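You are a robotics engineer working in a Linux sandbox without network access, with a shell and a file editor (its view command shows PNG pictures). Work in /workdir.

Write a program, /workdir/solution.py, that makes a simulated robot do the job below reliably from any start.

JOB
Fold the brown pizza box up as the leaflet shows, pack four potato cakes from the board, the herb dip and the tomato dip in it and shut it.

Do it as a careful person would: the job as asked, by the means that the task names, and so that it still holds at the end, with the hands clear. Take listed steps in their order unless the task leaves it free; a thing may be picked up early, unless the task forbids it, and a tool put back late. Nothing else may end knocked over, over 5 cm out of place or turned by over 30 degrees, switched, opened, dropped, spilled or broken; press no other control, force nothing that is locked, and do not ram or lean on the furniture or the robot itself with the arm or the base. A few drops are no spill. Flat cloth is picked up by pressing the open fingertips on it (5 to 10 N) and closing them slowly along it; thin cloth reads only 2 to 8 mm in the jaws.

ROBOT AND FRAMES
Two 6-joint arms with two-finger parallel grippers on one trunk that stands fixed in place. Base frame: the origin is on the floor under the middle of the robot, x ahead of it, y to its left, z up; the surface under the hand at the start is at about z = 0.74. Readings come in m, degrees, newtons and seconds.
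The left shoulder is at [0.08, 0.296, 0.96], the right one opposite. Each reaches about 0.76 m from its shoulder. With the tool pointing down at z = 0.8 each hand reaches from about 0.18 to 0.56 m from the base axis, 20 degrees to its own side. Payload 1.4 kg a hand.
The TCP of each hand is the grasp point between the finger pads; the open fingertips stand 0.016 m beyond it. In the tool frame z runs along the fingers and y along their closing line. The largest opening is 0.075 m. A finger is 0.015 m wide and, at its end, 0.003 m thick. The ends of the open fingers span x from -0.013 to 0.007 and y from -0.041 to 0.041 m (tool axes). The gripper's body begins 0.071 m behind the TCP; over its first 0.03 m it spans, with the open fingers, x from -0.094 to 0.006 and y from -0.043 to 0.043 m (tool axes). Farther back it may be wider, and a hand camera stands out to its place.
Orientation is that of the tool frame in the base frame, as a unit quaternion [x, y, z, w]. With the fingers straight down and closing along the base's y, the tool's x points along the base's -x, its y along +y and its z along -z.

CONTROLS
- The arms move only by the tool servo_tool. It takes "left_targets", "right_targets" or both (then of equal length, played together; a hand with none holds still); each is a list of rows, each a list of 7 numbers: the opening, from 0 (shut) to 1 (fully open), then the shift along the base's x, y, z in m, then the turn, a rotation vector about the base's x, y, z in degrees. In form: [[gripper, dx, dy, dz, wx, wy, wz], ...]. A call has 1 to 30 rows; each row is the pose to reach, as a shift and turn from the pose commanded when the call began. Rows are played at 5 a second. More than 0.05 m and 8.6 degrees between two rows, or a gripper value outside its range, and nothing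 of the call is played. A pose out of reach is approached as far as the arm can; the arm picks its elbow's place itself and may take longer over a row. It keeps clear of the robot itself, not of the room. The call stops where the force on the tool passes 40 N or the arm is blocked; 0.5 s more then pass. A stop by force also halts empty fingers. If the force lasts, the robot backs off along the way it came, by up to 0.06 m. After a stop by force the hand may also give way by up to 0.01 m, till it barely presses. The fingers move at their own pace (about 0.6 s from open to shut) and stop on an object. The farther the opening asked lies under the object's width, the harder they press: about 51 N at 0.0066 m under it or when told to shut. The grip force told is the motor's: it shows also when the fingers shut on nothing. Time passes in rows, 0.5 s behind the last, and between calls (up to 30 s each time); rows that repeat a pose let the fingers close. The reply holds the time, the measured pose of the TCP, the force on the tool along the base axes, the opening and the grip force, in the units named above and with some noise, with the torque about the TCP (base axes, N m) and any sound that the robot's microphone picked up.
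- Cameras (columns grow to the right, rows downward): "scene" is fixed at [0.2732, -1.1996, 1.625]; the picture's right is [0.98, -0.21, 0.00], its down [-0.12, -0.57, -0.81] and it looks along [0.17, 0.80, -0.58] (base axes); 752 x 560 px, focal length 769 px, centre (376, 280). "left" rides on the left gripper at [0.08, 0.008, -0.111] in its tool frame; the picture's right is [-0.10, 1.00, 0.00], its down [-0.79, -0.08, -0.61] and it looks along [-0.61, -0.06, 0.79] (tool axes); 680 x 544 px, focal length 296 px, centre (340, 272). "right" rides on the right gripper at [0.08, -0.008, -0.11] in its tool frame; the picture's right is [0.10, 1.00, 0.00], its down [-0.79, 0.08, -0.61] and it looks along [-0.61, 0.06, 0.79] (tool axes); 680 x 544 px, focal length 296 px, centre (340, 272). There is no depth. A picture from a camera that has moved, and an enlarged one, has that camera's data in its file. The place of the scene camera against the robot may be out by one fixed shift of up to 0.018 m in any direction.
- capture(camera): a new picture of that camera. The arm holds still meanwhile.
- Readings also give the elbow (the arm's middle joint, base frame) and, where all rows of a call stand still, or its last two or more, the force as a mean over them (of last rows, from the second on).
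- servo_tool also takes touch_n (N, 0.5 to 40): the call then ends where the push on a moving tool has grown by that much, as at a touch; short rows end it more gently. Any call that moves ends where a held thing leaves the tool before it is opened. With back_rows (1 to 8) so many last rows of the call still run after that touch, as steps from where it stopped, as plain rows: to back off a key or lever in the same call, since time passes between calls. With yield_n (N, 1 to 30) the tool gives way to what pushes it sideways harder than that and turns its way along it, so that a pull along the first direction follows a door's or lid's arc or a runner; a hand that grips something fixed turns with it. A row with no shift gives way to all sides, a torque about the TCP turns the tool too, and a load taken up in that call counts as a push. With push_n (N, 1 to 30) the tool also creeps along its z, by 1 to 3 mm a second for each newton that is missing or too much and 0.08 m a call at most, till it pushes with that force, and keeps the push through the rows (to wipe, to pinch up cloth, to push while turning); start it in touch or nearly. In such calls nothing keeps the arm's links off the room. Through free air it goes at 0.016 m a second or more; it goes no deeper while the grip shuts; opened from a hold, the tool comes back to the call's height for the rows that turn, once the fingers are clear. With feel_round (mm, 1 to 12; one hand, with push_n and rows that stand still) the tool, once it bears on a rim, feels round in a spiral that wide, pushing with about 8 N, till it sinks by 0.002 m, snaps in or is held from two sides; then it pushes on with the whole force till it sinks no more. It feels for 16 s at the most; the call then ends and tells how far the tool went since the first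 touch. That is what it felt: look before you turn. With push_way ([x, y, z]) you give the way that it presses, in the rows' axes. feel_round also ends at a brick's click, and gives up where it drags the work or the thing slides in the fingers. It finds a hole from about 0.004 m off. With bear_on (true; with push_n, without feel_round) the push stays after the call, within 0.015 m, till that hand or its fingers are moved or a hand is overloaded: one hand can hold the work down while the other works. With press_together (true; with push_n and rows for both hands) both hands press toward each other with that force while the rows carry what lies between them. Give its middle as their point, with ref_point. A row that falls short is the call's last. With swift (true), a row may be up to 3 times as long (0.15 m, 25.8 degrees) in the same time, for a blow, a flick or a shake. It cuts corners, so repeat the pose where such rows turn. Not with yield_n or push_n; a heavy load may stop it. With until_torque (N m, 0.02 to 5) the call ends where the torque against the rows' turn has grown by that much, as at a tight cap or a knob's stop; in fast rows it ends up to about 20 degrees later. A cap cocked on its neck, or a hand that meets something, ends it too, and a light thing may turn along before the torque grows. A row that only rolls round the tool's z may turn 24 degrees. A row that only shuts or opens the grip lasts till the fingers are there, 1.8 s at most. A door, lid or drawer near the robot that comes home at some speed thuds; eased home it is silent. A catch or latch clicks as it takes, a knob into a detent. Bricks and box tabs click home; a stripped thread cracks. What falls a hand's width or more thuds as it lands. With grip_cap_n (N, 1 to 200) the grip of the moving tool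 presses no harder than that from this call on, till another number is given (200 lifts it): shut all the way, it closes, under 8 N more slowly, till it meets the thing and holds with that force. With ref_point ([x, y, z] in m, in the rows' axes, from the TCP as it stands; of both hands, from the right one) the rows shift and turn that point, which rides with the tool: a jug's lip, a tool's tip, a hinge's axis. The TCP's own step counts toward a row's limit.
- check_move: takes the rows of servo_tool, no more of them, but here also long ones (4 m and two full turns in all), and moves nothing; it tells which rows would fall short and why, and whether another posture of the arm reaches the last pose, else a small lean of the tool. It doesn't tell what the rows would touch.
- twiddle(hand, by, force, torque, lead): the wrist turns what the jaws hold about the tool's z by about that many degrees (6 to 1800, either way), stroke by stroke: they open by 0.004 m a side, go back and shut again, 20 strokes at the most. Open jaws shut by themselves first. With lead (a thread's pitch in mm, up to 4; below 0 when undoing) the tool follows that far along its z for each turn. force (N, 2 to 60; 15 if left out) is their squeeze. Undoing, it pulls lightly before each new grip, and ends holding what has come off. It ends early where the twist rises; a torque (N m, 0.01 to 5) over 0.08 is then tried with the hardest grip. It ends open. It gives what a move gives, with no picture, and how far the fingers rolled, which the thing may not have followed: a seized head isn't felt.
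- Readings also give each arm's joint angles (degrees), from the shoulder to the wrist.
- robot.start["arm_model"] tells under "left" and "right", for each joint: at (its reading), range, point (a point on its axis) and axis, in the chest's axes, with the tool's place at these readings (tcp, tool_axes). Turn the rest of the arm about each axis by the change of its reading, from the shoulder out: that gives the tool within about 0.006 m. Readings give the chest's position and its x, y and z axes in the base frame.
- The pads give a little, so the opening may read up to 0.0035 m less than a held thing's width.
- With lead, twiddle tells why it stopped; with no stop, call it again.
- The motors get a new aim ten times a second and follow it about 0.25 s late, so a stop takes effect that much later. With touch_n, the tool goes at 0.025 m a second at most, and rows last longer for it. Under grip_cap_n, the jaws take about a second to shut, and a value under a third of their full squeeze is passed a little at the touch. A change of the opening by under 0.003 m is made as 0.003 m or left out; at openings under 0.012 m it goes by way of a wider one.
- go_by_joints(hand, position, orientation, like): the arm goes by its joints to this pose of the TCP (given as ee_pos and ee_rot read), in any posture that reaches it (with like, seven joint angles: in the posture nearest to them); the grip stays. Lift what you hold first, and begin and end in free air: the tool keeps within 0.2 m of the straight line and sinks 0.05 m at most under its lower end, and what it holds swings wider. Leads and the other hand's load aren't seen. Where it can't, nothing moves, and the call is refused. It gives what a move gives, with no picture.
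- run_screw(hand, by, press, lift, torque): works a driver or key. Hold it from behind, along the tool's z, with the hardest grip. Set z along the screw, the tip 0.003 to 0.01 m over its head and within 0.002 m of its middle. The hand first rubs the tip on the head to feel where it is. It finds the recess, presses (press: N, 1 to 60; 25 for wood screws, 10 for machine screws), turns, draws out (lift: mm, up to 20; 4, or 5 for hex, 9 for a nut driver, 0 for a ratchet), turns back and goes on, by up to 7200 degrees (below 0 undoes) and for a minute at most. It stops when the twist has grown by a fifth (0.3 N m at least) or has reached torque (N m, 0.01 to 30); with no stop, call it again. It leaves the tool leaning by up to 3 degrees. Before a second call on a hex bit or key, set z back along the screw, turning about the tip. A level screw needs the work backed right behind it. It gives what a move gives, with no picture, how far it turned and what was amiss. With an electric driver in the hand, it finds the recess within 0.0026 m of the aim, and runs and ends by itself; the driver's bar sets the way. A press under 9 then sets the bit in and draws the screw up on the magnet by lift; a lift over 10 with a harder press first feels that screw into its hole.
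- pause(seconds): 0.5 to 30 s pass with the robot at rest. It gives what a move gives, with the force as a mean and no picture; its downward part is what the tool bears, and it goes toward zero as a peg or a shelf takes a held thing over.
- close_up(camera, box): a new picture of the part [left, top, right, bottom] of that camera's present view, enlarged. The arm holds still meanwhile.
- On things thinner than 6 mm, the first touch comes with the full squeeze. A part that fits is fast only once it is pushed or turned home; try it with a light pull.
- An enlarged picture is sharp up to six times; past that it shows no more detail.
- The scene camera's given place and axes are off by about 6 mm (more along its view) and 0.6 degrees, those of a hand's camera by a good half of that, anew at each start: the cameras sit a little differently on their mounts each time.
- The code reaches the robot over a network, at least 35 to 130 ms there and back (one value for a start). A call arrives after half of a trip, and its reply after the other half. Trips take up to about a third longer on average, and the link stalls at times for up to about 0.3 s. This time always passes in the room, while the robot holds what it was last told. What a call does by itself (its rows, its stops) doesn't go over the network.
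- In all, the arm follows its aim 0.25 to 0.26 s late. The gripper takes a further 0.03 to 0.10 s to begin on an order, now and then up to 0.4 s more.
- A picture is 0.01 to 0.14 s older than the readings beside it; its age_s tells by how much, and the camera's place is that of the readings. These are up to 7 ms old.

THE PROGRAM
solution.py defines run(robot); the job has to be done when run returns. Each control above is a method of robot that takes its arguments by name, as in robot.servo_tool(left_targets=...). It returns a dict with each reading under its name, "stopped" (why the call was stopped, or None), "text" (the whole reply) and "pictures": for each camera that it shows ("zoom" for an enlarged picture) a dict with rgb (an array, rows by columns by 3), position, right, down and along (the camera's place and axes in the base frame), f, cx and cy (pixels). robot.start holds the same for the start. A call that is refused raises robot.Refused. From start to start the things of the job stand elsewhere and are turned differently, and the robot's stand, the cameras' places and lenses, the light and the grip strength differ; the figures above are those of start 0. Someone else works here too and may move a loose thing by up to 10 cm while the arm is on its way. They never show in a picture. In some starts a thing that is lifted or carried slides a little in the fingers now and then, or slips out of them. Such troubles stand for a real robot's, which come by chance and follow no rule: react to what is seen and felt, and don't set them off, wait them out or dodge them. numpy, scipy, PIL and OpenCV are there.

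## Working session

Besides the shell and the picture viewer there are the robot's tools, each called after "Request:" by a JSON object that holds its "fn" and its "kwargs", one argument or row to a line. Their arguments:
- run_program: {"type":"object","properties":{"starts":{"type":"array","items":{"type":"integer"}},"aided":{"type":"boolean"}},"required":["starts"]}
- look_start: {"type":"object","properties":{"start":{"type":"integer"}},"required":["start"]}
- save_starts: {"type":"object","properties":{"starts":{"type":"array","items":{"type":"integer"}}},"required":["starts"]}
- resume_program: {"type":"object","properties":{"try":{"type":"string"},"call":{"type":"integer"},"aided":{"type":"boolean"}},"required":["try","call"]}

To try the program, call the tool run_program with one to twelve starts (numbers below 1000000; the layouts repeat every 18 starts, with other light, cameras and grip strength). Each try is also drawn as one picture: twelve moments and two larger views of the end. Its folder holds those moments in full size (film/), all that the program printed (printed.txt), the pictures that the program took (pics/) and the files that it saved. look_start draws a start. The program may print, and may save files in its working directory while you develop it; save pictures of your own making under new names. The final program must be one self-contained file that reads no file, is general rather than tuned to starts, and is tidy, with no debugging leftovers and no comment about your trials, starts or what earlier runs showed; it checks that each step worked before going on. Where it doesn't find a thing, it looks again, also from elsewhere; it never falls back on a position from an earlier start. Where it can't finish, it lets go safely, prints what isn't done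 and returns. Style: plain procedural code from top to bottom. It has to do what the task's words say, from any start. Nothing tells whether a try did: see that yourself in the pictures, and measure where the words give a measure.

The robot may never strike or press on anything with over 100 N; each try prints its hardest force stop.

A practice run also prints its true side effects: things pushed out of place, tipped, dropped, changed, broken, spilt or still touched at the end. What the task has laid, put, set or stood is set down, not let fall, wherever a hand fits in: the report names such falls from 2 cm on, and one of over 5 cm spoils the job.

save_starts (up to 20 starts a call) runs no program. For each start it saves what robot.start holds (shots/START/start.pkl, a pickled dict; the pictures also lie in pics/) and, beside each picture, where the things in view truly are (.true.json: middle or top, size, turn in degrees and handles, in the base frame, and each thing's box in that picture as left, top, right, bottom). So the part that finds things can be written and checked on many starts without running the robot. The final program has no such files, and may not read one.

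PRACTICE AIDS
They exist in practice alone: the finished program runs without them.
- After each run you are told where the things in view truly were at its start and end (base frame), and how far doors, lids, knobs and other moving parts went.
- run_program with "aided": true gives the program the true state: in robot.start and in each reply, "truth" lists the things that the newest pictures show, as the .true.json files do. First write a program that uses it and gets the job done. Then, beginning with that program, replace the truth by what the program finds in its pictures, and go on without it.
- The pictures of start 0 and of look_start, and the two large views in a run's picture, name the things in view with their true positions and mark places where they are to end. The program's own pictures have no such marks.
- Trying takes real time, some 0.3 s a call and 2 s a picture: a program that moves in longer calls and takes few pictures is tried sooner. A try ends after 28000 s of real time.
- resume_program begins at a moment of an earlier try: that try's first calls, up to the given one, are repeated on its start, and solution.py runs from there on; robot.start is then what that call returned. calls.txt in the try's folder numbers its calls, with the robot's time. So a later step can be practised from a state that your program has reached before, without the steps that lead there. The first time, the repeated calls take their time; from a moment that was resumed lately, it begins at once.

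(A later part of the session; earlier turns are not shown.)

```bash
cd /workdir && cat fold.py
```

```text
# ---------------------------------------------------------------- moving the box about

def reach_over(h, point, R, opening, ref=None, height=.085):
    a = W.arm[h]
    if np.linalg.norm(a.p - point) > .1 or a.R[:, 1] @ R[:, 1] < .8:
        rise(h, min(.1, point[2] + height - TABLE))
        travel(h, point + UP * height, R, opening / .075, ref)


def make_way():
    """Take the right hand aside if it is close to the left one."""
    a = W.arm['right']
    if np.linalg.norm(a.p - W.arm['left'].p) < .22:
        rise('right', .08)
        move('right', way(a.p + a.R @ tip() + [-.02, -.13, .01]))


def let_go():
    for h in HANDS[::-1] * 3:
        with suppress(Hitch):
            if W.arm[h].p[2] < TABLE + .11:
                trim(h, 0)
                move(h, way(g=min(1, width(h) / .075 + .3), push=0 * UP, n=4))
                rise(h, .12)
        with suppress(Hitch):
            make_way()


def try_to(step, *args):
    """Carry out a step; after a hitch, free the hands so that it can be tried anew."""
    try:
        step(*args)
        return True
    except Hitch as hitch:
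        print('HITCH', step.__name__, str(hitch)[:150])  #DEV
        let_go()
        return False


def radius(h, point):
    return np.linalg.norm((point - W.arm[h].foot)[:2])


def drag(start, end, press=8):
    """Press the shut fingertips on the card and draw it along."""
    h = min(HANDS, key=lambda h: max(radius(h, start), radius(h, end)) + .08 * (h == 'left'))
    park(HANDS[h == 'left'])
    R = upright(h, max(start, end, key=lambda p: radius(h, p)))
    reach_over(h, start, R, 0)
    move(h, way(start + UP * .015, R, 0), way(n=1), way(start + UP * .003, n=2), way(push=-press * UP, n=3))
    landed = fingertip(h)
    move(h, way(end + UP * .003, push=-press * UP + .4 * press * unit(end - start), step=.012), way(n=2))
    end = end + (end - start - fingertip(h) + landed) * [1, 1, 0]
    move(h, way(end + UP * .003, n=2), way(n=2), way(push=0 * UP, n=3), way(end + UP * .08))
    if h == 'left':
        park(h)


def swing(goal):
    """Turn the flat blank by drawing the end that is farther off to its place; the other end stays about where it is."""
    def path(spot):
        return on_box(*spot), goal.c + goal.B @ [*spot, 0]

    front, lid = (abs(np.subtract(*path((0, y)))[0]) for y in (-.15, .35))
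    spots = [(.075, -.13), (0, -.13), (-.075, -.13)] if front > lid else [(.115, .3), (.06, .372), (0, .372), (-.06, .372), (-.115, .3)]
    drag(*next((p for p in map(path, spots) if min(p[0][0], p[1][0]) > max(W.edge + .02, .28)), path(spots[-1])))


def carry(goal):
    """Take the box by its near side and slide it to the goal."""
    h, grip = 'right', np.array([.0965 + .03 / np.tan(np.radians(W.box.angle['near side'])), .02, .03])
    start, end = on_box(*grip), goal.c + goal.B @ grip
    R = easier(h, start, tool(-UP, W.box.B[:, 0]))
    reach_over(h, start, R, .05, height=.06)
    move(h, way(start + UP * .04, R, .6), way(start), way(n=1), way(g=0, n=6), grip_cap_n=35)
    move(h, way(start + UP * .004), way(end + UP * .004, goal.B @ W.box.B.T @ R, step=.015, turn=4), way(end, n=2))
    move(h, way(g=.5, n=3), way(end + UP * .05))


def place_box(x, y, along=0, slack=.015):
    goal = new_box(x, y, 181)
    park('left')
    for attempt in range(9):
        square = abs(wrap(goal.yaw - W.box.yaw)) < 4
        if square and np.linalg.norm(goal.c - W.box.c) < slack + .002 * attempt:
            return
        if W.box.angle['near side'] > 70:
            try_to(carry, goal)
        elif square:
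            try_to(drag, on_box(0, .06), on_box(0, .06) + goal.c - W.box.c)
        else:
            try_to(swing, goal)
        W.box = new_box(*goal.c[:2], goal.yaw, W.box.angle) if square or W.box.angle['near side'] > 70 else W.box
        observe(along, far=not square)
    raise Failed('the box cannot be brought to its working place')


# ---------------------------------------------------------------- creasing flaps

# Where along its crease a flap is worked, its length, and the hand's tilt for lifting it and for folding it over.
FLAPS = {'inner wall': (0, .0502, 48, 0), 'near side': (.04, .0511, 42, 33), 'far side': (.04, .0511, 55, 38),
         'near wing': (.25, .04, 42, 33), 'far wing': (.25, .04, 48, 38), 'flap': (0, .041, 48, 38)}


def hand_turn(out, roll, slant, tilt):
    """The hand astride a crease: closing across it, slanted along it, tilted about it with the fingers pointing out."""
    return rot(np.cross(out, UP), tilt) @ tool(-UP, roll * out) @ rot([0, 1, 0], -slant)


def best_roll(h, point, out, tilts):
    return max((1, -1), key=lambda roll: min(room(h, point, hand_turn(out, roll, 0, tilt)) for tilt in tilts))


def stance(name):
    """How the right hand stands to a flap, tilting no farther than the arm allows."""
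    _, pivot, out, _ = PANELS[name]
    along, length, tilt, steep = FLAPS[name]
    crease, out = on_box(pivot[0], pivot[1] + along), W.box.B @ [*out, 0]
    roll = best_roll('right', crease, out, (0, 25))
    if name == 'flap':
        crease = crease + hand_turn(out, roll, 0, 0)[:, 0] * .04
    most = lambda wish, inside: next((t for t in range(wish, 20, -2) if room('right', crease - out * inside, hand_turn(out, roll, 0, t)) > 4), 20)
    radial = unit((crease - W.arm['right'].foot) * [1, 1, 0]) @ out
    return Bag(crease=crease, out=out, roll=roll, length=length, angle=max(0, W.box.angle[name]), tilt=most(tilt, .012), steep=most(steep, .06),
               radial=radial, inward=-out * (1 - .3 * max(radial, 0)))


def lift_stroke(s, tilt, inside=.012, press=20):
    """One fingertip holds the card down inside the crease; the other catches the flap's edge, and the hand rocks back."""
    h, height = 'right', s.length * np.sin(np.radians(s.angle))

    def pose(tilt, w=None, **k):
        b = np.radians(max(tilt, 0))
        t = b + np.arcsin(min(1, (height + inside * np.sin(b)) / s.length))
        w = w or inside * np.cos(b) + s.length * np.cos(t - b)
        return way(s.crease + s.out * (shift - inside) + UP * .003, hand_turn(s.out, s.roll, 0, tilt), ref=tip(w / .075, -s.roll), **k)

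    shift = .002 * s.radial
    opening = min(.075, inside + s.length * np.cos(np.radians(s.angle)) + .012)
    start = pose(-2.5, opening)
    reach_over(h, start.at, start.R, opening, start.ref)
    move(h, way(start.at + UP * .01, start.R, opening / .075, ref=start.ref), way(n=3), pose(-2.5, opening, n=2), way(push=-press * UP, n=5), way(n=1),
         pose(-2.5, g=0, push=-press * UP + 3 * s.inward, lever=s.out * opening / 2, n=3), way(n=3), grip_cap_n=12)
    rp(f'close{tilt}', h)  #DEV
    move(h, *[pose(b, push=-np.interp(b, (24, 42), (press, 13)) * UP + np.interp(b, (24, 42), (3, 1)) * s.inward) for b in np.arange(0, tilt + 1, 3)], way(n=1))
    rp('rot', h)  #DEV
    p, R = true_pose(h)
    shift = (p + R @ tip(width(h) / .075, -s.roll) - s.crease) @ s.out + inside - .002
    end = pose(-2.5, opening)
    move(h, pose(tilt, opening, g=opening / .075, push=-4 * UP, n=4), way(end.at + UP * .012, push=0 * UP, ref=end.ref, n=2), way(end.at + UP * .02, end.R, ref=end.ref))


def straddle(s, inside, angle):
    """Tilt and opening of a hand whose inner fingertip stands inside the crease while its outer finger holds the flap at this angle."""
    t = np.radians(angle)
    if angle < 90 + s.steep:
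        b = np.radians(np.interp(angle, (55, 80 + s.steep), (3, s.steep)))
        return np.degrees(b), min(.075, (inside + s.length * np.cos(t)) * np.cos(b) + (s.length * np.sin(t) - .003) * np.sin(b) + .0015 * np.sin(t - b))
    b = np.radians(s.steep)
    r = np.interp(angle, (90 + s.steep, 170), (inside * np.sin(b) + .003 * np.cos(b), min(s.length - .009, inside - .01)))
    across, up = inside + r * np.cos(t) + .0015 * np.sin(t), r * np.sin(t) - .0015 * np.cos(t) - .003
    return np.degrees(np.arctan2(up, across)), np.hypot(across, up)


def fold_over(s, inside, goal):
    """With one fingertip pressed on the card inside the crease, draw the raised flap over to the goal and let it spring back."""
    def pose(tilt, w, lift=0, drawn=0, **k):
        point = s.crease + s.out * (shift - inside - drawn) + UP * (.003 + .003 * np.sin(np.radians(tilt)) + lift)
        return way(point, hand_turn(s.out, s.roll, 0, tilt), w / .075, ref=tip(w / .075, -s.roll), **k)

    h, shift, press = 'right', .005 * s.radial, 15 + 3 * max(s.radial, 0)
    start = pose(3, .075, .06)
    reach_over(h, start.at, start.R, .075, start.ref, .03)
    move(h, start, way(n=4), grip_cap_n=30)
    for attempt in range(3):
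        move(h, pose(3, .075, .008), way(n=2), pose(3, .075, n=2), pose(3, .075, push=-press * UP, n=4), way(n=1))
        p, R = true_pose(h)
        landed = (s.crease - p - R @ tip(1, -s.roll)) @ s.out
        if abs(landed - inside) < .003 or attempt == 2:
            break
        move(h, pose(3, .075, push=0 * UP, n=3), pose(3, .075, .01))
        shift += landed - inside
    drawn = lambda a: np.interp(a, (90, 150), (0, .006 * (s.radial < .5)))
    bent = lambda a: pose(*straddle(s, landed, a), drawn=drawn(a), push=-press * UP + np.interp(a, (s.angle, 110, 145, 170), (1.5, 4, 4, 2)) * s.inward, turn=6.5)
    easing = [pose(*straddle(s, landed, a), drawn=drawn(goal), push=-np.interp(a, (90, goal), (8, press)) * UP, turn=6.5) for a in np.linspace(goal, 90, 7)[1:]]
    rp('pressed', h)  #DEV
    move(h, *map(bent, np.arange(85, min(s.angle, 84), -5)[::-1]))
    rp('half', h)  #DEV
    move(h, *map(bent, np.linspace(85, goal, 11)[1:]), way(n=14), *easing)
    rp('eased', h)  #DEV
    move(h, pose(5, .075, drawn=drawn(goal), push=-5 * UP, n=2), pose(3, .075, .005, drawn(goal), push=0 * UP, n=2), pose(3, .075, .07, drawn(goal)))


def turn_over(s, goal=147):
    """Pinch the raised flap from above, turn it far over about its crease, hold it there and bring it back to square."""
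    def pose(angle, shift=0, **k):
        a = np.radians(angle)
        return way(s.crease + UP * HALF + .014 * (s.out * np.cos(a) + UP * np.sin(a)) + shift, hand_turn(s.out, s.roll, 0, angle - 90), **k)

    h, leaning = 'right', s.length * np.cos(np.radians(s.angle))
    start = pose(90, s.out * leaning / 2)
    reach_over(h, start.at, start.R, leaning + .03, height=.06)
    move(h, way(start.at + UP * .05, start.R, (leaning + .03) / .075), start, way(n=2), way(g=.15, n=3), pose(90, g=0, n=3), way(push=-2 * UP, n=2), grip_cap_n=40)
    rp('pinched', h)  #DEV
    move(h, *[pose(a, push=-5 * UP) for a in np.linspace(90, goal, 13)], way(n=12))
    rp('over', h)  #DEV
    move(h, way(n=30))
    rp('held', h)  #DEV
    move(h, *[pose(a, push=0 * UP) for a in np.linspace(goal, 90, 13)], way(g=.4, n=3), way(pose(90).at + UP * .06))


def x_for(name, overhang=0):
    """Where the box's middle has to be for this crease to be in easy reach, and to overhang the table by no more than so much."""
    return max(.385, W.edge + .055) if 'far' in name else max(.405, W.edge + .097 - overhang)


def raise_flap(name, y, goal, least):
    """Work a flap, with the box at this y, till it stays at the goal angle by itself."""
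    is_side, along, folds, smooth = 'side' in name, {'inner wall': -.19, 'flap': .37}.get(name, .25 * ('wing' in name)), 0, True
    for attempt in range(14):
        if W.box.angle[name] >= goal or folds >= 3 and W.box.angle[name] >= least:
            return
        lifting = W.box.angle[name] < (40 if is_side else 55)
        place_box(x_for(name, 0 if lifting and name != 'flap' else .035), y, along, .015 if smooth else .006)
        s = stance(name)
        if lifting:
            smooth = try_to(lift_stroke, s, 15 if name == 'flap' and s.angle > 35 else s.tilt)
            W.box.angle[name] += 15
        else:
            inside = min(.057 if is_side else .052, .066 - s.length * np.cos(np.radians(s.angle)))
            smooth = try_to(turn_over, s) if name == 'far side' else try_to(fold_over, s, inside, (158 if is_side else 168) if inside > .037 else 137)
            W.box.angle[name], folds = goal, folds + 1
        observe(along, [name])
    if W.box.angle[name] < least:
        raise Failed(f'the {name} does not stay up')


def bend_ear(name, goal=166):
    """Pinch the ear from above, swing it far in about its crease and bring it back to square."""
    h, side, end = 'right', (1 if 'near' in name else -1), (1 if 'back' in name else -1)
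    B, begin, hinge = W.box.B, np.clip(W.box.angle[name], 0, 90), on_box(side * .0965, end * .0985, .036)
    leaning = B[:, 0] * side * .043 * np.cos(np.radians(W.box.angle[PANELS[name][0]]))

    def pose(turn, roll, shift=0, **k):
        Q = rot(UP * side * end, turn)
        return way(hinge + Q @ B @ [0, end * .043, 0] + shift, Q @ tool(-UP, roll * B[:, 0]), turn=8, **k)

    roll = max((1, -1), key=lambda r: min(room(h, pose(a, r).at, pose(a, r).R) for a in (begin, goal / 2, goal)))
    start = pose(begin, roll, leaning)
    reach_over(h, start.at, start.R, .035, start.ref, .05)
    move(h, way(start.at + UP * .04, start.R, .45), start, way(n=2), way(g=.1, n=2), pose(begin, roll, g=0, n=3), way(n=2), grip_cap_n=35)
    lever = lambda a: on_box(side * .0965, 0) - pose(a, roll).at
    move(h, *[pose(a, roll, push=-3.5 * UP, lever=lever(a)) for a in [*np.arange(goal, begin, -7.5)[::-1], *[goal] * 6]])
    rp('bent', h)  #DEV
    move(h, *[pose(a, roll, push=0 * UP) for a in np.linspace(goal, 90, 11)[1:]], way(g=.3, n=3), way(pose(90, roll).at + UP * .05))


def fold_ear(name, y):
    for attempt in range(4):
        if W.box.angle[name] > 70:
            return
        place_box(x_for(name), y)
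        try_to(bend_ear, name)
        W.box.angle[name] = 86
        observe(.11 if 'back' in name else -.11, [name])
    raise Failed(f'the {name} does not stay in')
```

```bash
cd /workdir && cat front.py main.py dev.py e0.py
```

```text
# ---------------------------------------------------------------- the front wall

FRONT = ['front wall', 'wall top', 'inner wall']
# Stages of the roll: the front wall's angle, the inner wall's angle to it, how far out on it the fingertip bears, the hand's tilt and the jaws' spare width.
ROLL = [(64, 30, .035, 50, .03), (78, 40, .032, 52, .025), (82, 60, .037, 52, .01), (84, 72, .037, 44, .006), (85, 84, .033, 36, .005), (85, 96, .032, 28, .004),
        (86, 108, .032, 20, .004), (87, 120, .035, 12, .004), (88, 132, .039, 6, .004), (89, 146, .04, 2, .003), (90, 160, .039, 0, .002)]


def hold_down(h, spot, press):
    R = easier(h, spot, hand_turn(W.box.B[:, 1] * (1 if h == 'left' else -1), 1, 0, 22))
    reach_over(h, spot, R, .002, height=.1)
    move(h, way(spot + UP * .015, R, 0), way(n=1), way(spot + UP * .003, n=2), way(push=-press * UP, n=4))


def front_pose(point, tilt, w=0, push=(0, 0), x=.055, slant=22):
    """The left hand with its inner fingertip at this point (outward, up) from the front crease."""
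    out = -W.box.B[:, 1]
    return way(on_box(x, -.1015 - point[0], HALF + point[1]), hand_turn(out, 1, slant, -tilt), w / .075, push[0] * out + push[1] * UP, ref=tip(w / .075, -1), step=.012)


def along_and_off(angle):
    """Directions (outward, up) along a panel that is raised so far, and away from its outer face."""
    a = np.radians(angle)
    return np.array([np.cos(a), np.sin(a)]), np.array([np.sin(a), -np.cos(a)])


def roll_pose(wall, curl, reach, tilt, spare, gap=0, press=0):
    """The left hand with its inner fingertip on the inner wall, or a gap off it, and the outer one behind the front wall."""
    (front, behind), (top, _), (inner, off) = map(along_and_off, wall + np.array([0, np.interp(curl, (0, 125, 180), (0, 22, 60)), curl]))
    point = .051 * front + .0069 * top + reach * inner + off * (HALF + .003 * max(0, np.cos(np.radians(tilt - wall - curl))))
    w = np.clip((HALF - point @ behind) / np.sin(np.radians(wall + tilt)) + spare, 0, .068)
    return front_pose(point + gap * off, tilt, w, press * (inner * .7 * (115 < curl < 150) - off))


def scoop_front():
    """While the right hand holds the box down, the left lifts the front wall by the inner wall, then gets under it and stands it up."""
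    def pose(angle, press):
        along, off = along_and_off(angle)
        return front_pose(.04 * along + .004 * off, 45, push=-press * off)

    start, curl = front_pose((.122, .01), 42), W.box.angle['wall top'] + W.box.angle['inner wall']
    hold_down('right', on_box(.035, .025), 15)
    reach_over('left', start.at, start.R, 0, start.ref, .08)
    move('left', start, way(n=2), front_pose((.09, .012), 42, push=(-1, .5)), grip_cap_n=40)
    if W.box.angle['front wall'] < 15:
        for wall in (12, 25, 38, 50):
            move('left', roll_pose(wall, max(48, curl + 18), .025, 45, -.1, press=3.5), way(n=1))
            rp(f'lift{wall} e{sq((W.box.B.T@(true_pose("left")[0]-W.arm["left"].p)*1000).round().astype(int))}', 'left')  #DEV
            trim('left', .6)
        trim('left', 0)
        move('left', roll_pose(25, curl, .03, 45, -.1), front_pose((.1, .03), 42), front_pose((.085, .006), 42))
    move('left', front_pose((.065, .005), 43, push=(-.5, 0)), way(n=1), front_pose((.04, .006), 45, push=(-1, 0)), way(n=1))
    rp('under', 'left')  #DEV
    if (fingertip('left') - on_box(0, -.1015)) @ W.box.B[:, 1] < -.049:
        raise Hitch('the fingers did not get under the front wall')
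    for angle in (30, 50, 68, 80, 87, 87):
        move('left', pose(angle, 4), way(n=1))
        rp(f'scoop{angle} e{sq((W.box.B.T@(true_pose("left")[0]-W.arm["left"].p)*1000).round().astype(int))}', 'left')  #DEV
        trim('left', .6)
    trim('left', 0)
    move('left', pose(65, 1), pose(45, 0), front_pose((.06, .03), 45), front_pose((.085, .05), 45), front_pose((.11, .11), 45))


def roll_front():
    """The left hand rolls the inner wall over the ears and pinches it to the front wall; the right holds the box, then presses the rim."""
    wall, curl = W.box.angle['front wall'], min(100, W.box.angle['wall top'] + W.box.angle['inner wall'])
    stages = [(w, round(max(c, curl + 4)), *rest) for w, c, *rest in ROLL if w > min(wall, 80)]
    start = roll_pose(wall, curl, .036, 50, .04, .018)
    hold_down('right', on_box(.035, .025), 15)
    reach_over('left', start.at, start.R, start.g * .075, start.ref, .06)
    move('left', start, way(n=2), grip_cap_n=40)
    for stage in stages:
        move('left', roll_pose(*stage, press=np.clip(1.5 + (stage[1] - curl) / 14, 0, 6)), way(n=1))
        if stage[1]>100: rp(f'roll{stage[:2]} e{sq((W.box.B.T@(true_pose("left")[0]-W.arm["left"].p)*1000).round().astype(int))}', 'left')  #DEV
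        if stage[1] < 150:
            trim('left', .6)
    trim('left', 0)
    move('left', front_pose((-.003, .021), 0, 0, (0, -3)), way(n=16), grip_cap_n=35)
    rp('pinch', 'left')  #DEV
    if not .005 < width('left') < .02:
        raise Hitch('the inner wall is caught')
    press_rim(-.07)


def slacken():
    """Ease the left hand's pinch till it only guides the wall."""
    for opening in width('left') + np.array([.001, .0017, .0025, .0035]):
        if W.reply['left_finger_force'] > 12:
            move('left', way(g=opening / .075, n=4))
            rp('slack', 'left')  #DEV


def press_rim(x):
    """Find the pinched wall's rim anew, as the box has given way a little, and press it down till the tabs click."""
    h, inward, clicks = 'right', W.box.B[:, 1], W.clicks
    R = max((tool(lean(-inward, 15), roll * W.box.B[:, 0]) for roll in (1, -1)), key=lambda R: R[:, 0] @ inward)
    move(h, way(push=0 * UP, n=3), way(W.arm[h].p + UP * .07))
    travel(h, on_box(x, -.085, .105), R, 0)
    pinched = reshaped(W.box, {**dict.fromkeys(NAMES[1:7], 88), **dict(zip(FRONT, (90, 60, 120)))})
    found = fit([develop(take_view(h))], pinched, [.001, .003], np.r_[.008, .008, 3, [1.5] * 14], (20, 10, 5, 2.5))
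    seen(found, ())  #DEV
    W.box = reshaped(found.box, W.box.angle)
    for shift in (0, -.002, .003):
        spot = on_box(x, -.096 + shift, .058)
        move(h, way(spot + UP * .015), way(n=2), way(spot, n=2), way(push=-5 * UP, n=2), way(push=-15 * UP, n=3))
        rp('p15', h)  #DEV
        slacken()
        for press, draw in ((23, 3), (28, 6), (31, 10)):
            if W.clicks == clicks and fingertip(h)[2] > TABLE + .043:
                go([way(push=-draw * UP, n=3), way(n=3)], [way(push=-press * UP, n=3), way(n=3)])
                rp(f'press{press}', h)  #DEV
                rp(f'press{press}', 'left')  #DEV
        go([way(push=0 * UP, n=5)], [way(push=0 * UP, n=5), way(spot + UP * .025)])
        if W.clicks > clicks:
            break
        move('left', way(g=0, n=6))
    make_way()
    move('left', way(g=1, n=6))


def raise_front(x, y):
    for attempt in range(4):
        place_box(x, y, -.1)
        try_to(scoop_front)
        park('left')
        W.box.angle['front wall'] = 45
        observe(-.13, FRONT[::2])
        if W.box.angle['front wall'] > 33:
            return
    raise Failed('the front wall does not stay up')


def latch_front(x, y):
    for attempt in range(4):
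        place_box(x, y, -.1, .01)
        clicks = W.clicks
        try_to(roll_front)
        park('left')
        W.box.angle.update(zip(FRONT, (90, 90, 90) if W.clicks > clicks else (50, 25, 70)))
        observe(-.1, FRONT[:1] if W.clicks > clicks else FRONT)
        if W.box.angle['front wall'] > 82 and W.box.angle['inner wall'] > 80:
            W.box.angle.update({name: 89 for name in NAMES[1:10]})
            return
    raise Failed('the front wall does not click home')


# ---------------------------------------------------------------- the job

def clear_of_food(y, distance):
    """This y for the box's middle, or one that keeps it so far from all the food."""
    return min([y] + [f.at[1] - distance for f in W.food])


def fold_sides():
    """Stand the sides up. The inner wall is given a slight lift first, for the fingers to get under it later."""
    y = clear_of_food(-.28, .305)
    raise_flap('inner wall', y, 22, 18)
    for name in ('near side', 'far side'):
        raise_flap(name, y, 80.5, 74)


def fold_ears():
    for name in ('far front ear', 'far back ear', 'near front ear', 'near back ear'):
        fold_ear(name, clear_of_food(-.28, .305))


def fold_front():
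    x = max(.39, W.edge + .06)
    raise_front(x, clear_of_food(-.28, .305))
    latch_front(x, clear_of_food(-.2, .22))


def fold_lid():
    """Turn the wings and the flap in while the table still backs the lid, then raise the back wall."""
    y = clear_of_food(-.09, .178)
    for name, goal, least in (('near wing', 89, 85), ('far wing', 89, 85), ('flap', 48, 40)):
        raise_flap(name, y, goal, least)
    mark('wings')  #DEV
    raise_lid(*W.packing_place)


def look_round():
    survey()
    gauge();print('edge',round(W.edge,3))  #DEV
    take_stock()
    W.board = cv2.convexHull(np.float32([f.at[:2] for f in W.food]))
    W.packing_place = packing_place()


STEPS = [('finding the box and the food', look_round), ('folding the sides up', fold_sides), ('folding the ears in', fold_ears),
         ('folding the front wall', fold_front), ('folding the lid', fold_lid), ('packing', pack), ('shutting the box', shut_lid)]


def run(robot):
    set_up(robot)
    done = 0
    done = begin(robot)  #DEV
    try:
        for name, step in STEPS[done:]:
            for attempt in range(3):
                if try_to(step):
                    break
                if done:
                    observe(-.1, (), 'left')
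            else:
                raise Failed('the arms are hindered')
            done += 1
            W.done = done;mark(name)  #DEV
        print('The box is folded, packed and shut.')
    except (Failed, robot.Refused) as reason:
        say('FAILED', reason)  #DEV
        print(f'Not done: {", ".join(name for name, step in STEPS[done:])} ({reason}).')
    let_go()
    for h in HANDS:
        try_to(park, h)
np.set_printoptions(precision=3,suppress=True,linewidth=200)
import pickle,os,builtins
def print(*a): builtins.print(*a,file=open('log.txt','a'))
def say(*a): builtins.print(*a);print(*a)
TR={};HIDE=[];LOUD=[0];GAUGE=[np.eye(3),np.zeros(3)];NV=[0]
def trace():
    r=W.reply;note(r)
    extra=[l for l in r['text'].split('\n') if not any(k in l.split(':')[0] for k in('clock','_ee_','_force','mean force','_torque','_width','_joint angles','_elbow','joints allow','chest','stops so far'))]
    if extra: print(f"{r['clock']:.0f} EXTRA",[e[:160] for e in extra])
def note(r):
    for t in r.get('truth') or []: TR[t['name'].replace('brown pizza box ','')]=t
    W.last_truth=r.get('truth') or []
def sq(a): return ','.join(map(str,a))
def short(n): return ''.join(w[0] for w in n.split())
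TN=lambda n:{'flap':'lid flap'}.get(n,n.replace('near','right').replace('far','left'))
def tbox():
    b=TR.get('brown pizza box')
    if not b: return W.box.c,W.box.B
    return GAUGE[0]@[*b['centre'][:2],.74]+GAUGE[1],GAUGE[0]@rot(UP,b['yaw'])
def gauge():
    GAUGE[:]=np.eye(3),np.zeros(3);c,B=tbox();Q=W.box.B@B.T;GAUGE[:]=Q,W.box.c-Q@c
def angles():
    b=TR.get('brown pizza box')
    if not b: return ''
    return (f"TILT{b['tilt']:.0f} " if b['tilt']>1 else '')+' '.join(f"{short(t['name'][16:])}={t['now']:.0f}" for t in sorted(W.last_truth,key=lambda t:t['name']) if abs(t.get('now',0))>2.5 and not any(k in t['name'] for k in HIDE))
def seen(f,worked):
    c,B=tbox();NV[0]=W.robot.n;save()
    print(f"{W.reply['clock']:.0f} see{NV[0]} @{sq((f.box.c[:2]*1000).round().astype(int))},{f.box.yaw:.0f} d{sq(((f.box.c-c)[:2]*1000).round().astype(int))},{heading(B.T@f.box.B[:,0]):.1f} {len(f.hits)}/{len(f.tried)}",*[f"{short(n)}={f.box.angle[n]:.0f}" for n in worked],'|',angles())
    ims=[]
    pickle.dump(([dict(camera=v.camera,rgb=cv2.imencode('.png',v.rgb)[1],free=np.packbits(v.free>.5),p=v.p,R=v.R,f=v.f,centre=v.centre) for v in f.views],f.box,W.gain,c,B,W.last_truth),open(f'vw{NV[0]}.pkl','wb'))
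    for v,e in zip(f.views,f.edges):
        im=v.rgb.copy()
        for P in panel_corners(f.box):
            if ((P-v.p)@v.R[:,2]).min()>.02: cv2.polylines(im,[np.round((project(v,(P[::2]+P[1::2])/2)-.5)*16).astype(np.int32)],True,(0,0,255),1,cv2.LINE_AA,4)
        for u in e.pixel: cv2.circle(im,tuple(np.round((u-.5)*16).astype(int)),20,(255,0,0),-1,cv2.LINE_AA,4)
        ims.append(im)
    cv2.imwrite(f'see{NV[0]}.jpg',np.hstack(ims)[...,::-1])
def zoom(P,size):
    if not hasattr(W,'scene0'): W.scene0=W.robot.capture(camera='scene')['pictures']['scene']
    p=W.scene0;d=np.asarray(P)-p['position'];z=d@p['along'];u,v=p['cx']+p['f']*(d@p['right'])/z,p['cy']+p['f']*(d@p['down'])/z
    w=size/2*p['f']/z;hh=w*560/752;u=np.clip(u,w,752-w);v=np.clip(v,hh,560-hh)
    note(W.robot.close_up(camera='scene',box=[int(u-w),int(v-hh),int(u+w),int(v+hh)]))
def rp(t,h,level=1):
    if level>LOUD[0]: return
    g=width(h)/.075;p,R=true_pose(h);c,B=tbox();f=lambda v:sq((B.T@(p+R@v-c)*1000).round(0).astype(int))
    print(f"{W.reply['clock']:.0f}   {t} {h[0]}",f(tip(g,-1)),f(tip(g,1)),'z',sq((B.T@R[:,2]*100).round(0).astype(int)),f"w{width(h)*1000:.0f} g{W.reply[h+'_finger_force']:.0f}",'F',sq((B.T@force(h)).round(0).astype(int)),'b',sq((B.T@(c-W.box.c)*1000)[:2].round().astype(int)),angles())
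class Spy:
    def __init__(s,r): s.r=r;s.n=0;s.start=r.start;s.Refused=r.Refused
    def __getattr__(s,k):
        def f(**a):
            s.n+=1;r=getattr(s.r,k)(**a)
            if k=='capture': note(r)
            return r
        return f
def save():
    d={k:v for k,v in vars(W).items() if k not in('robot','scene0')};d['reply']={k:v for k,v in W.reply.items() if k not in('pictures','arm_model')}
    pickle.dump((d,GAUGE,TR,NV,W.robot.n),open(f'st{W.robot.n}.pkl','wb'))
def mark(name):
    save();print('MARK',name,W.robot.n,round(W.reply['clock']));builtins.print(name.split()[-1],W.robot.n,end='; ')
def restore(robot,blob):
    import base64,zlib
    d,g,tr,nv,n=pickle.loads(zlib.decompress(base64.b64decode(blob)));vars(W).update(d);GAUGE[:]=g;TR.update(tr);NV[:]=nv
    for a in W.arm.values(): a.lost=getattr(a,'lost',True)
    W.clicks=0;W.robot=robot;robot.n=n;W.reply=d.get('reply',robot.start)
def food_seen(view,item,near):
    c,B=tbox();T=[t for t in W.last_truth if 'cake' in t['name'] or 'dip' in t['name']]
    P=[GAUGE[0]@[*t['centre'][:2],.74]+GAUGE[1] for t in T]
    f=near[0] if near else item
    e=sq(((f.at-min(P,key=lambda p:np.linalg.norm(p-f.at)))[:2]*1000).round().astype(int)) if P else ''
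    if LOUD[0] or not near: print('  food',W.robot.n,item.kind,'box',sq((in_box(f.at)[:2]*1000).round().astype(int)),'err',e,'worth %.2f'%f.worth if near else 'NONE')
    im=view.rgb.copy();im[view.free<.5]//=2
    for g in food_in(view,.4): cv2.circle(im,tuple(project(view,g.at+UP*.02).round().astype(int)),4,(0,0,255),-1)
    cv2.imwrite(f'food{W.robot.n}.jpg',im[...,::-1])
    pickle.dump((dict(camera=view.camera,rgb=cv2.imencode('.png',view.rgb)[1],free=np.packbits(view.free>.5),p=view.p,R=view.R,f=view.f,centre=view.centre),W.box,W.gain),open(f'fv{W.robot.n}.pkl','wb'))
def begin(robot):
    if 'BLOB' in globals(): restore(robot,BLOB)
    else: note(robot.start)
    return getattr(W,'done',0)
_set_up=set_up
def set_up(robot):
    if 'BLOB' not in globals(): _set_up(robot)
import inspect
STR={}
def stretched(plans):
    for h,v in plans.items():
        e=min(r.q[2] for r in v)
        if e<42:
            n=[f.function for f in inspect.stack(0)[2:8] if f.function not in('go','move','travel','reach_over','sweep','play')][0]+h[0]
            if e<STR.get(n,99)-3: STR[n]=e;print('  elbow',n,round(e))
HIDE+=['ear','wall top','inner']
_pk=pack
def pack():
    HIDE.extend(['wall','side','wing','flap'])
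    try: _pk()
    finally: del HIDE[-4:]
STEPS[5]=('packing',pack)
def loud(f):
    def g(*a):
        LOUD[0]=1
        try: f(*a)
        finally: LOUD[0]=0
    g.__name__=f.__name__
    return g
slacken=loud(slacken)
```

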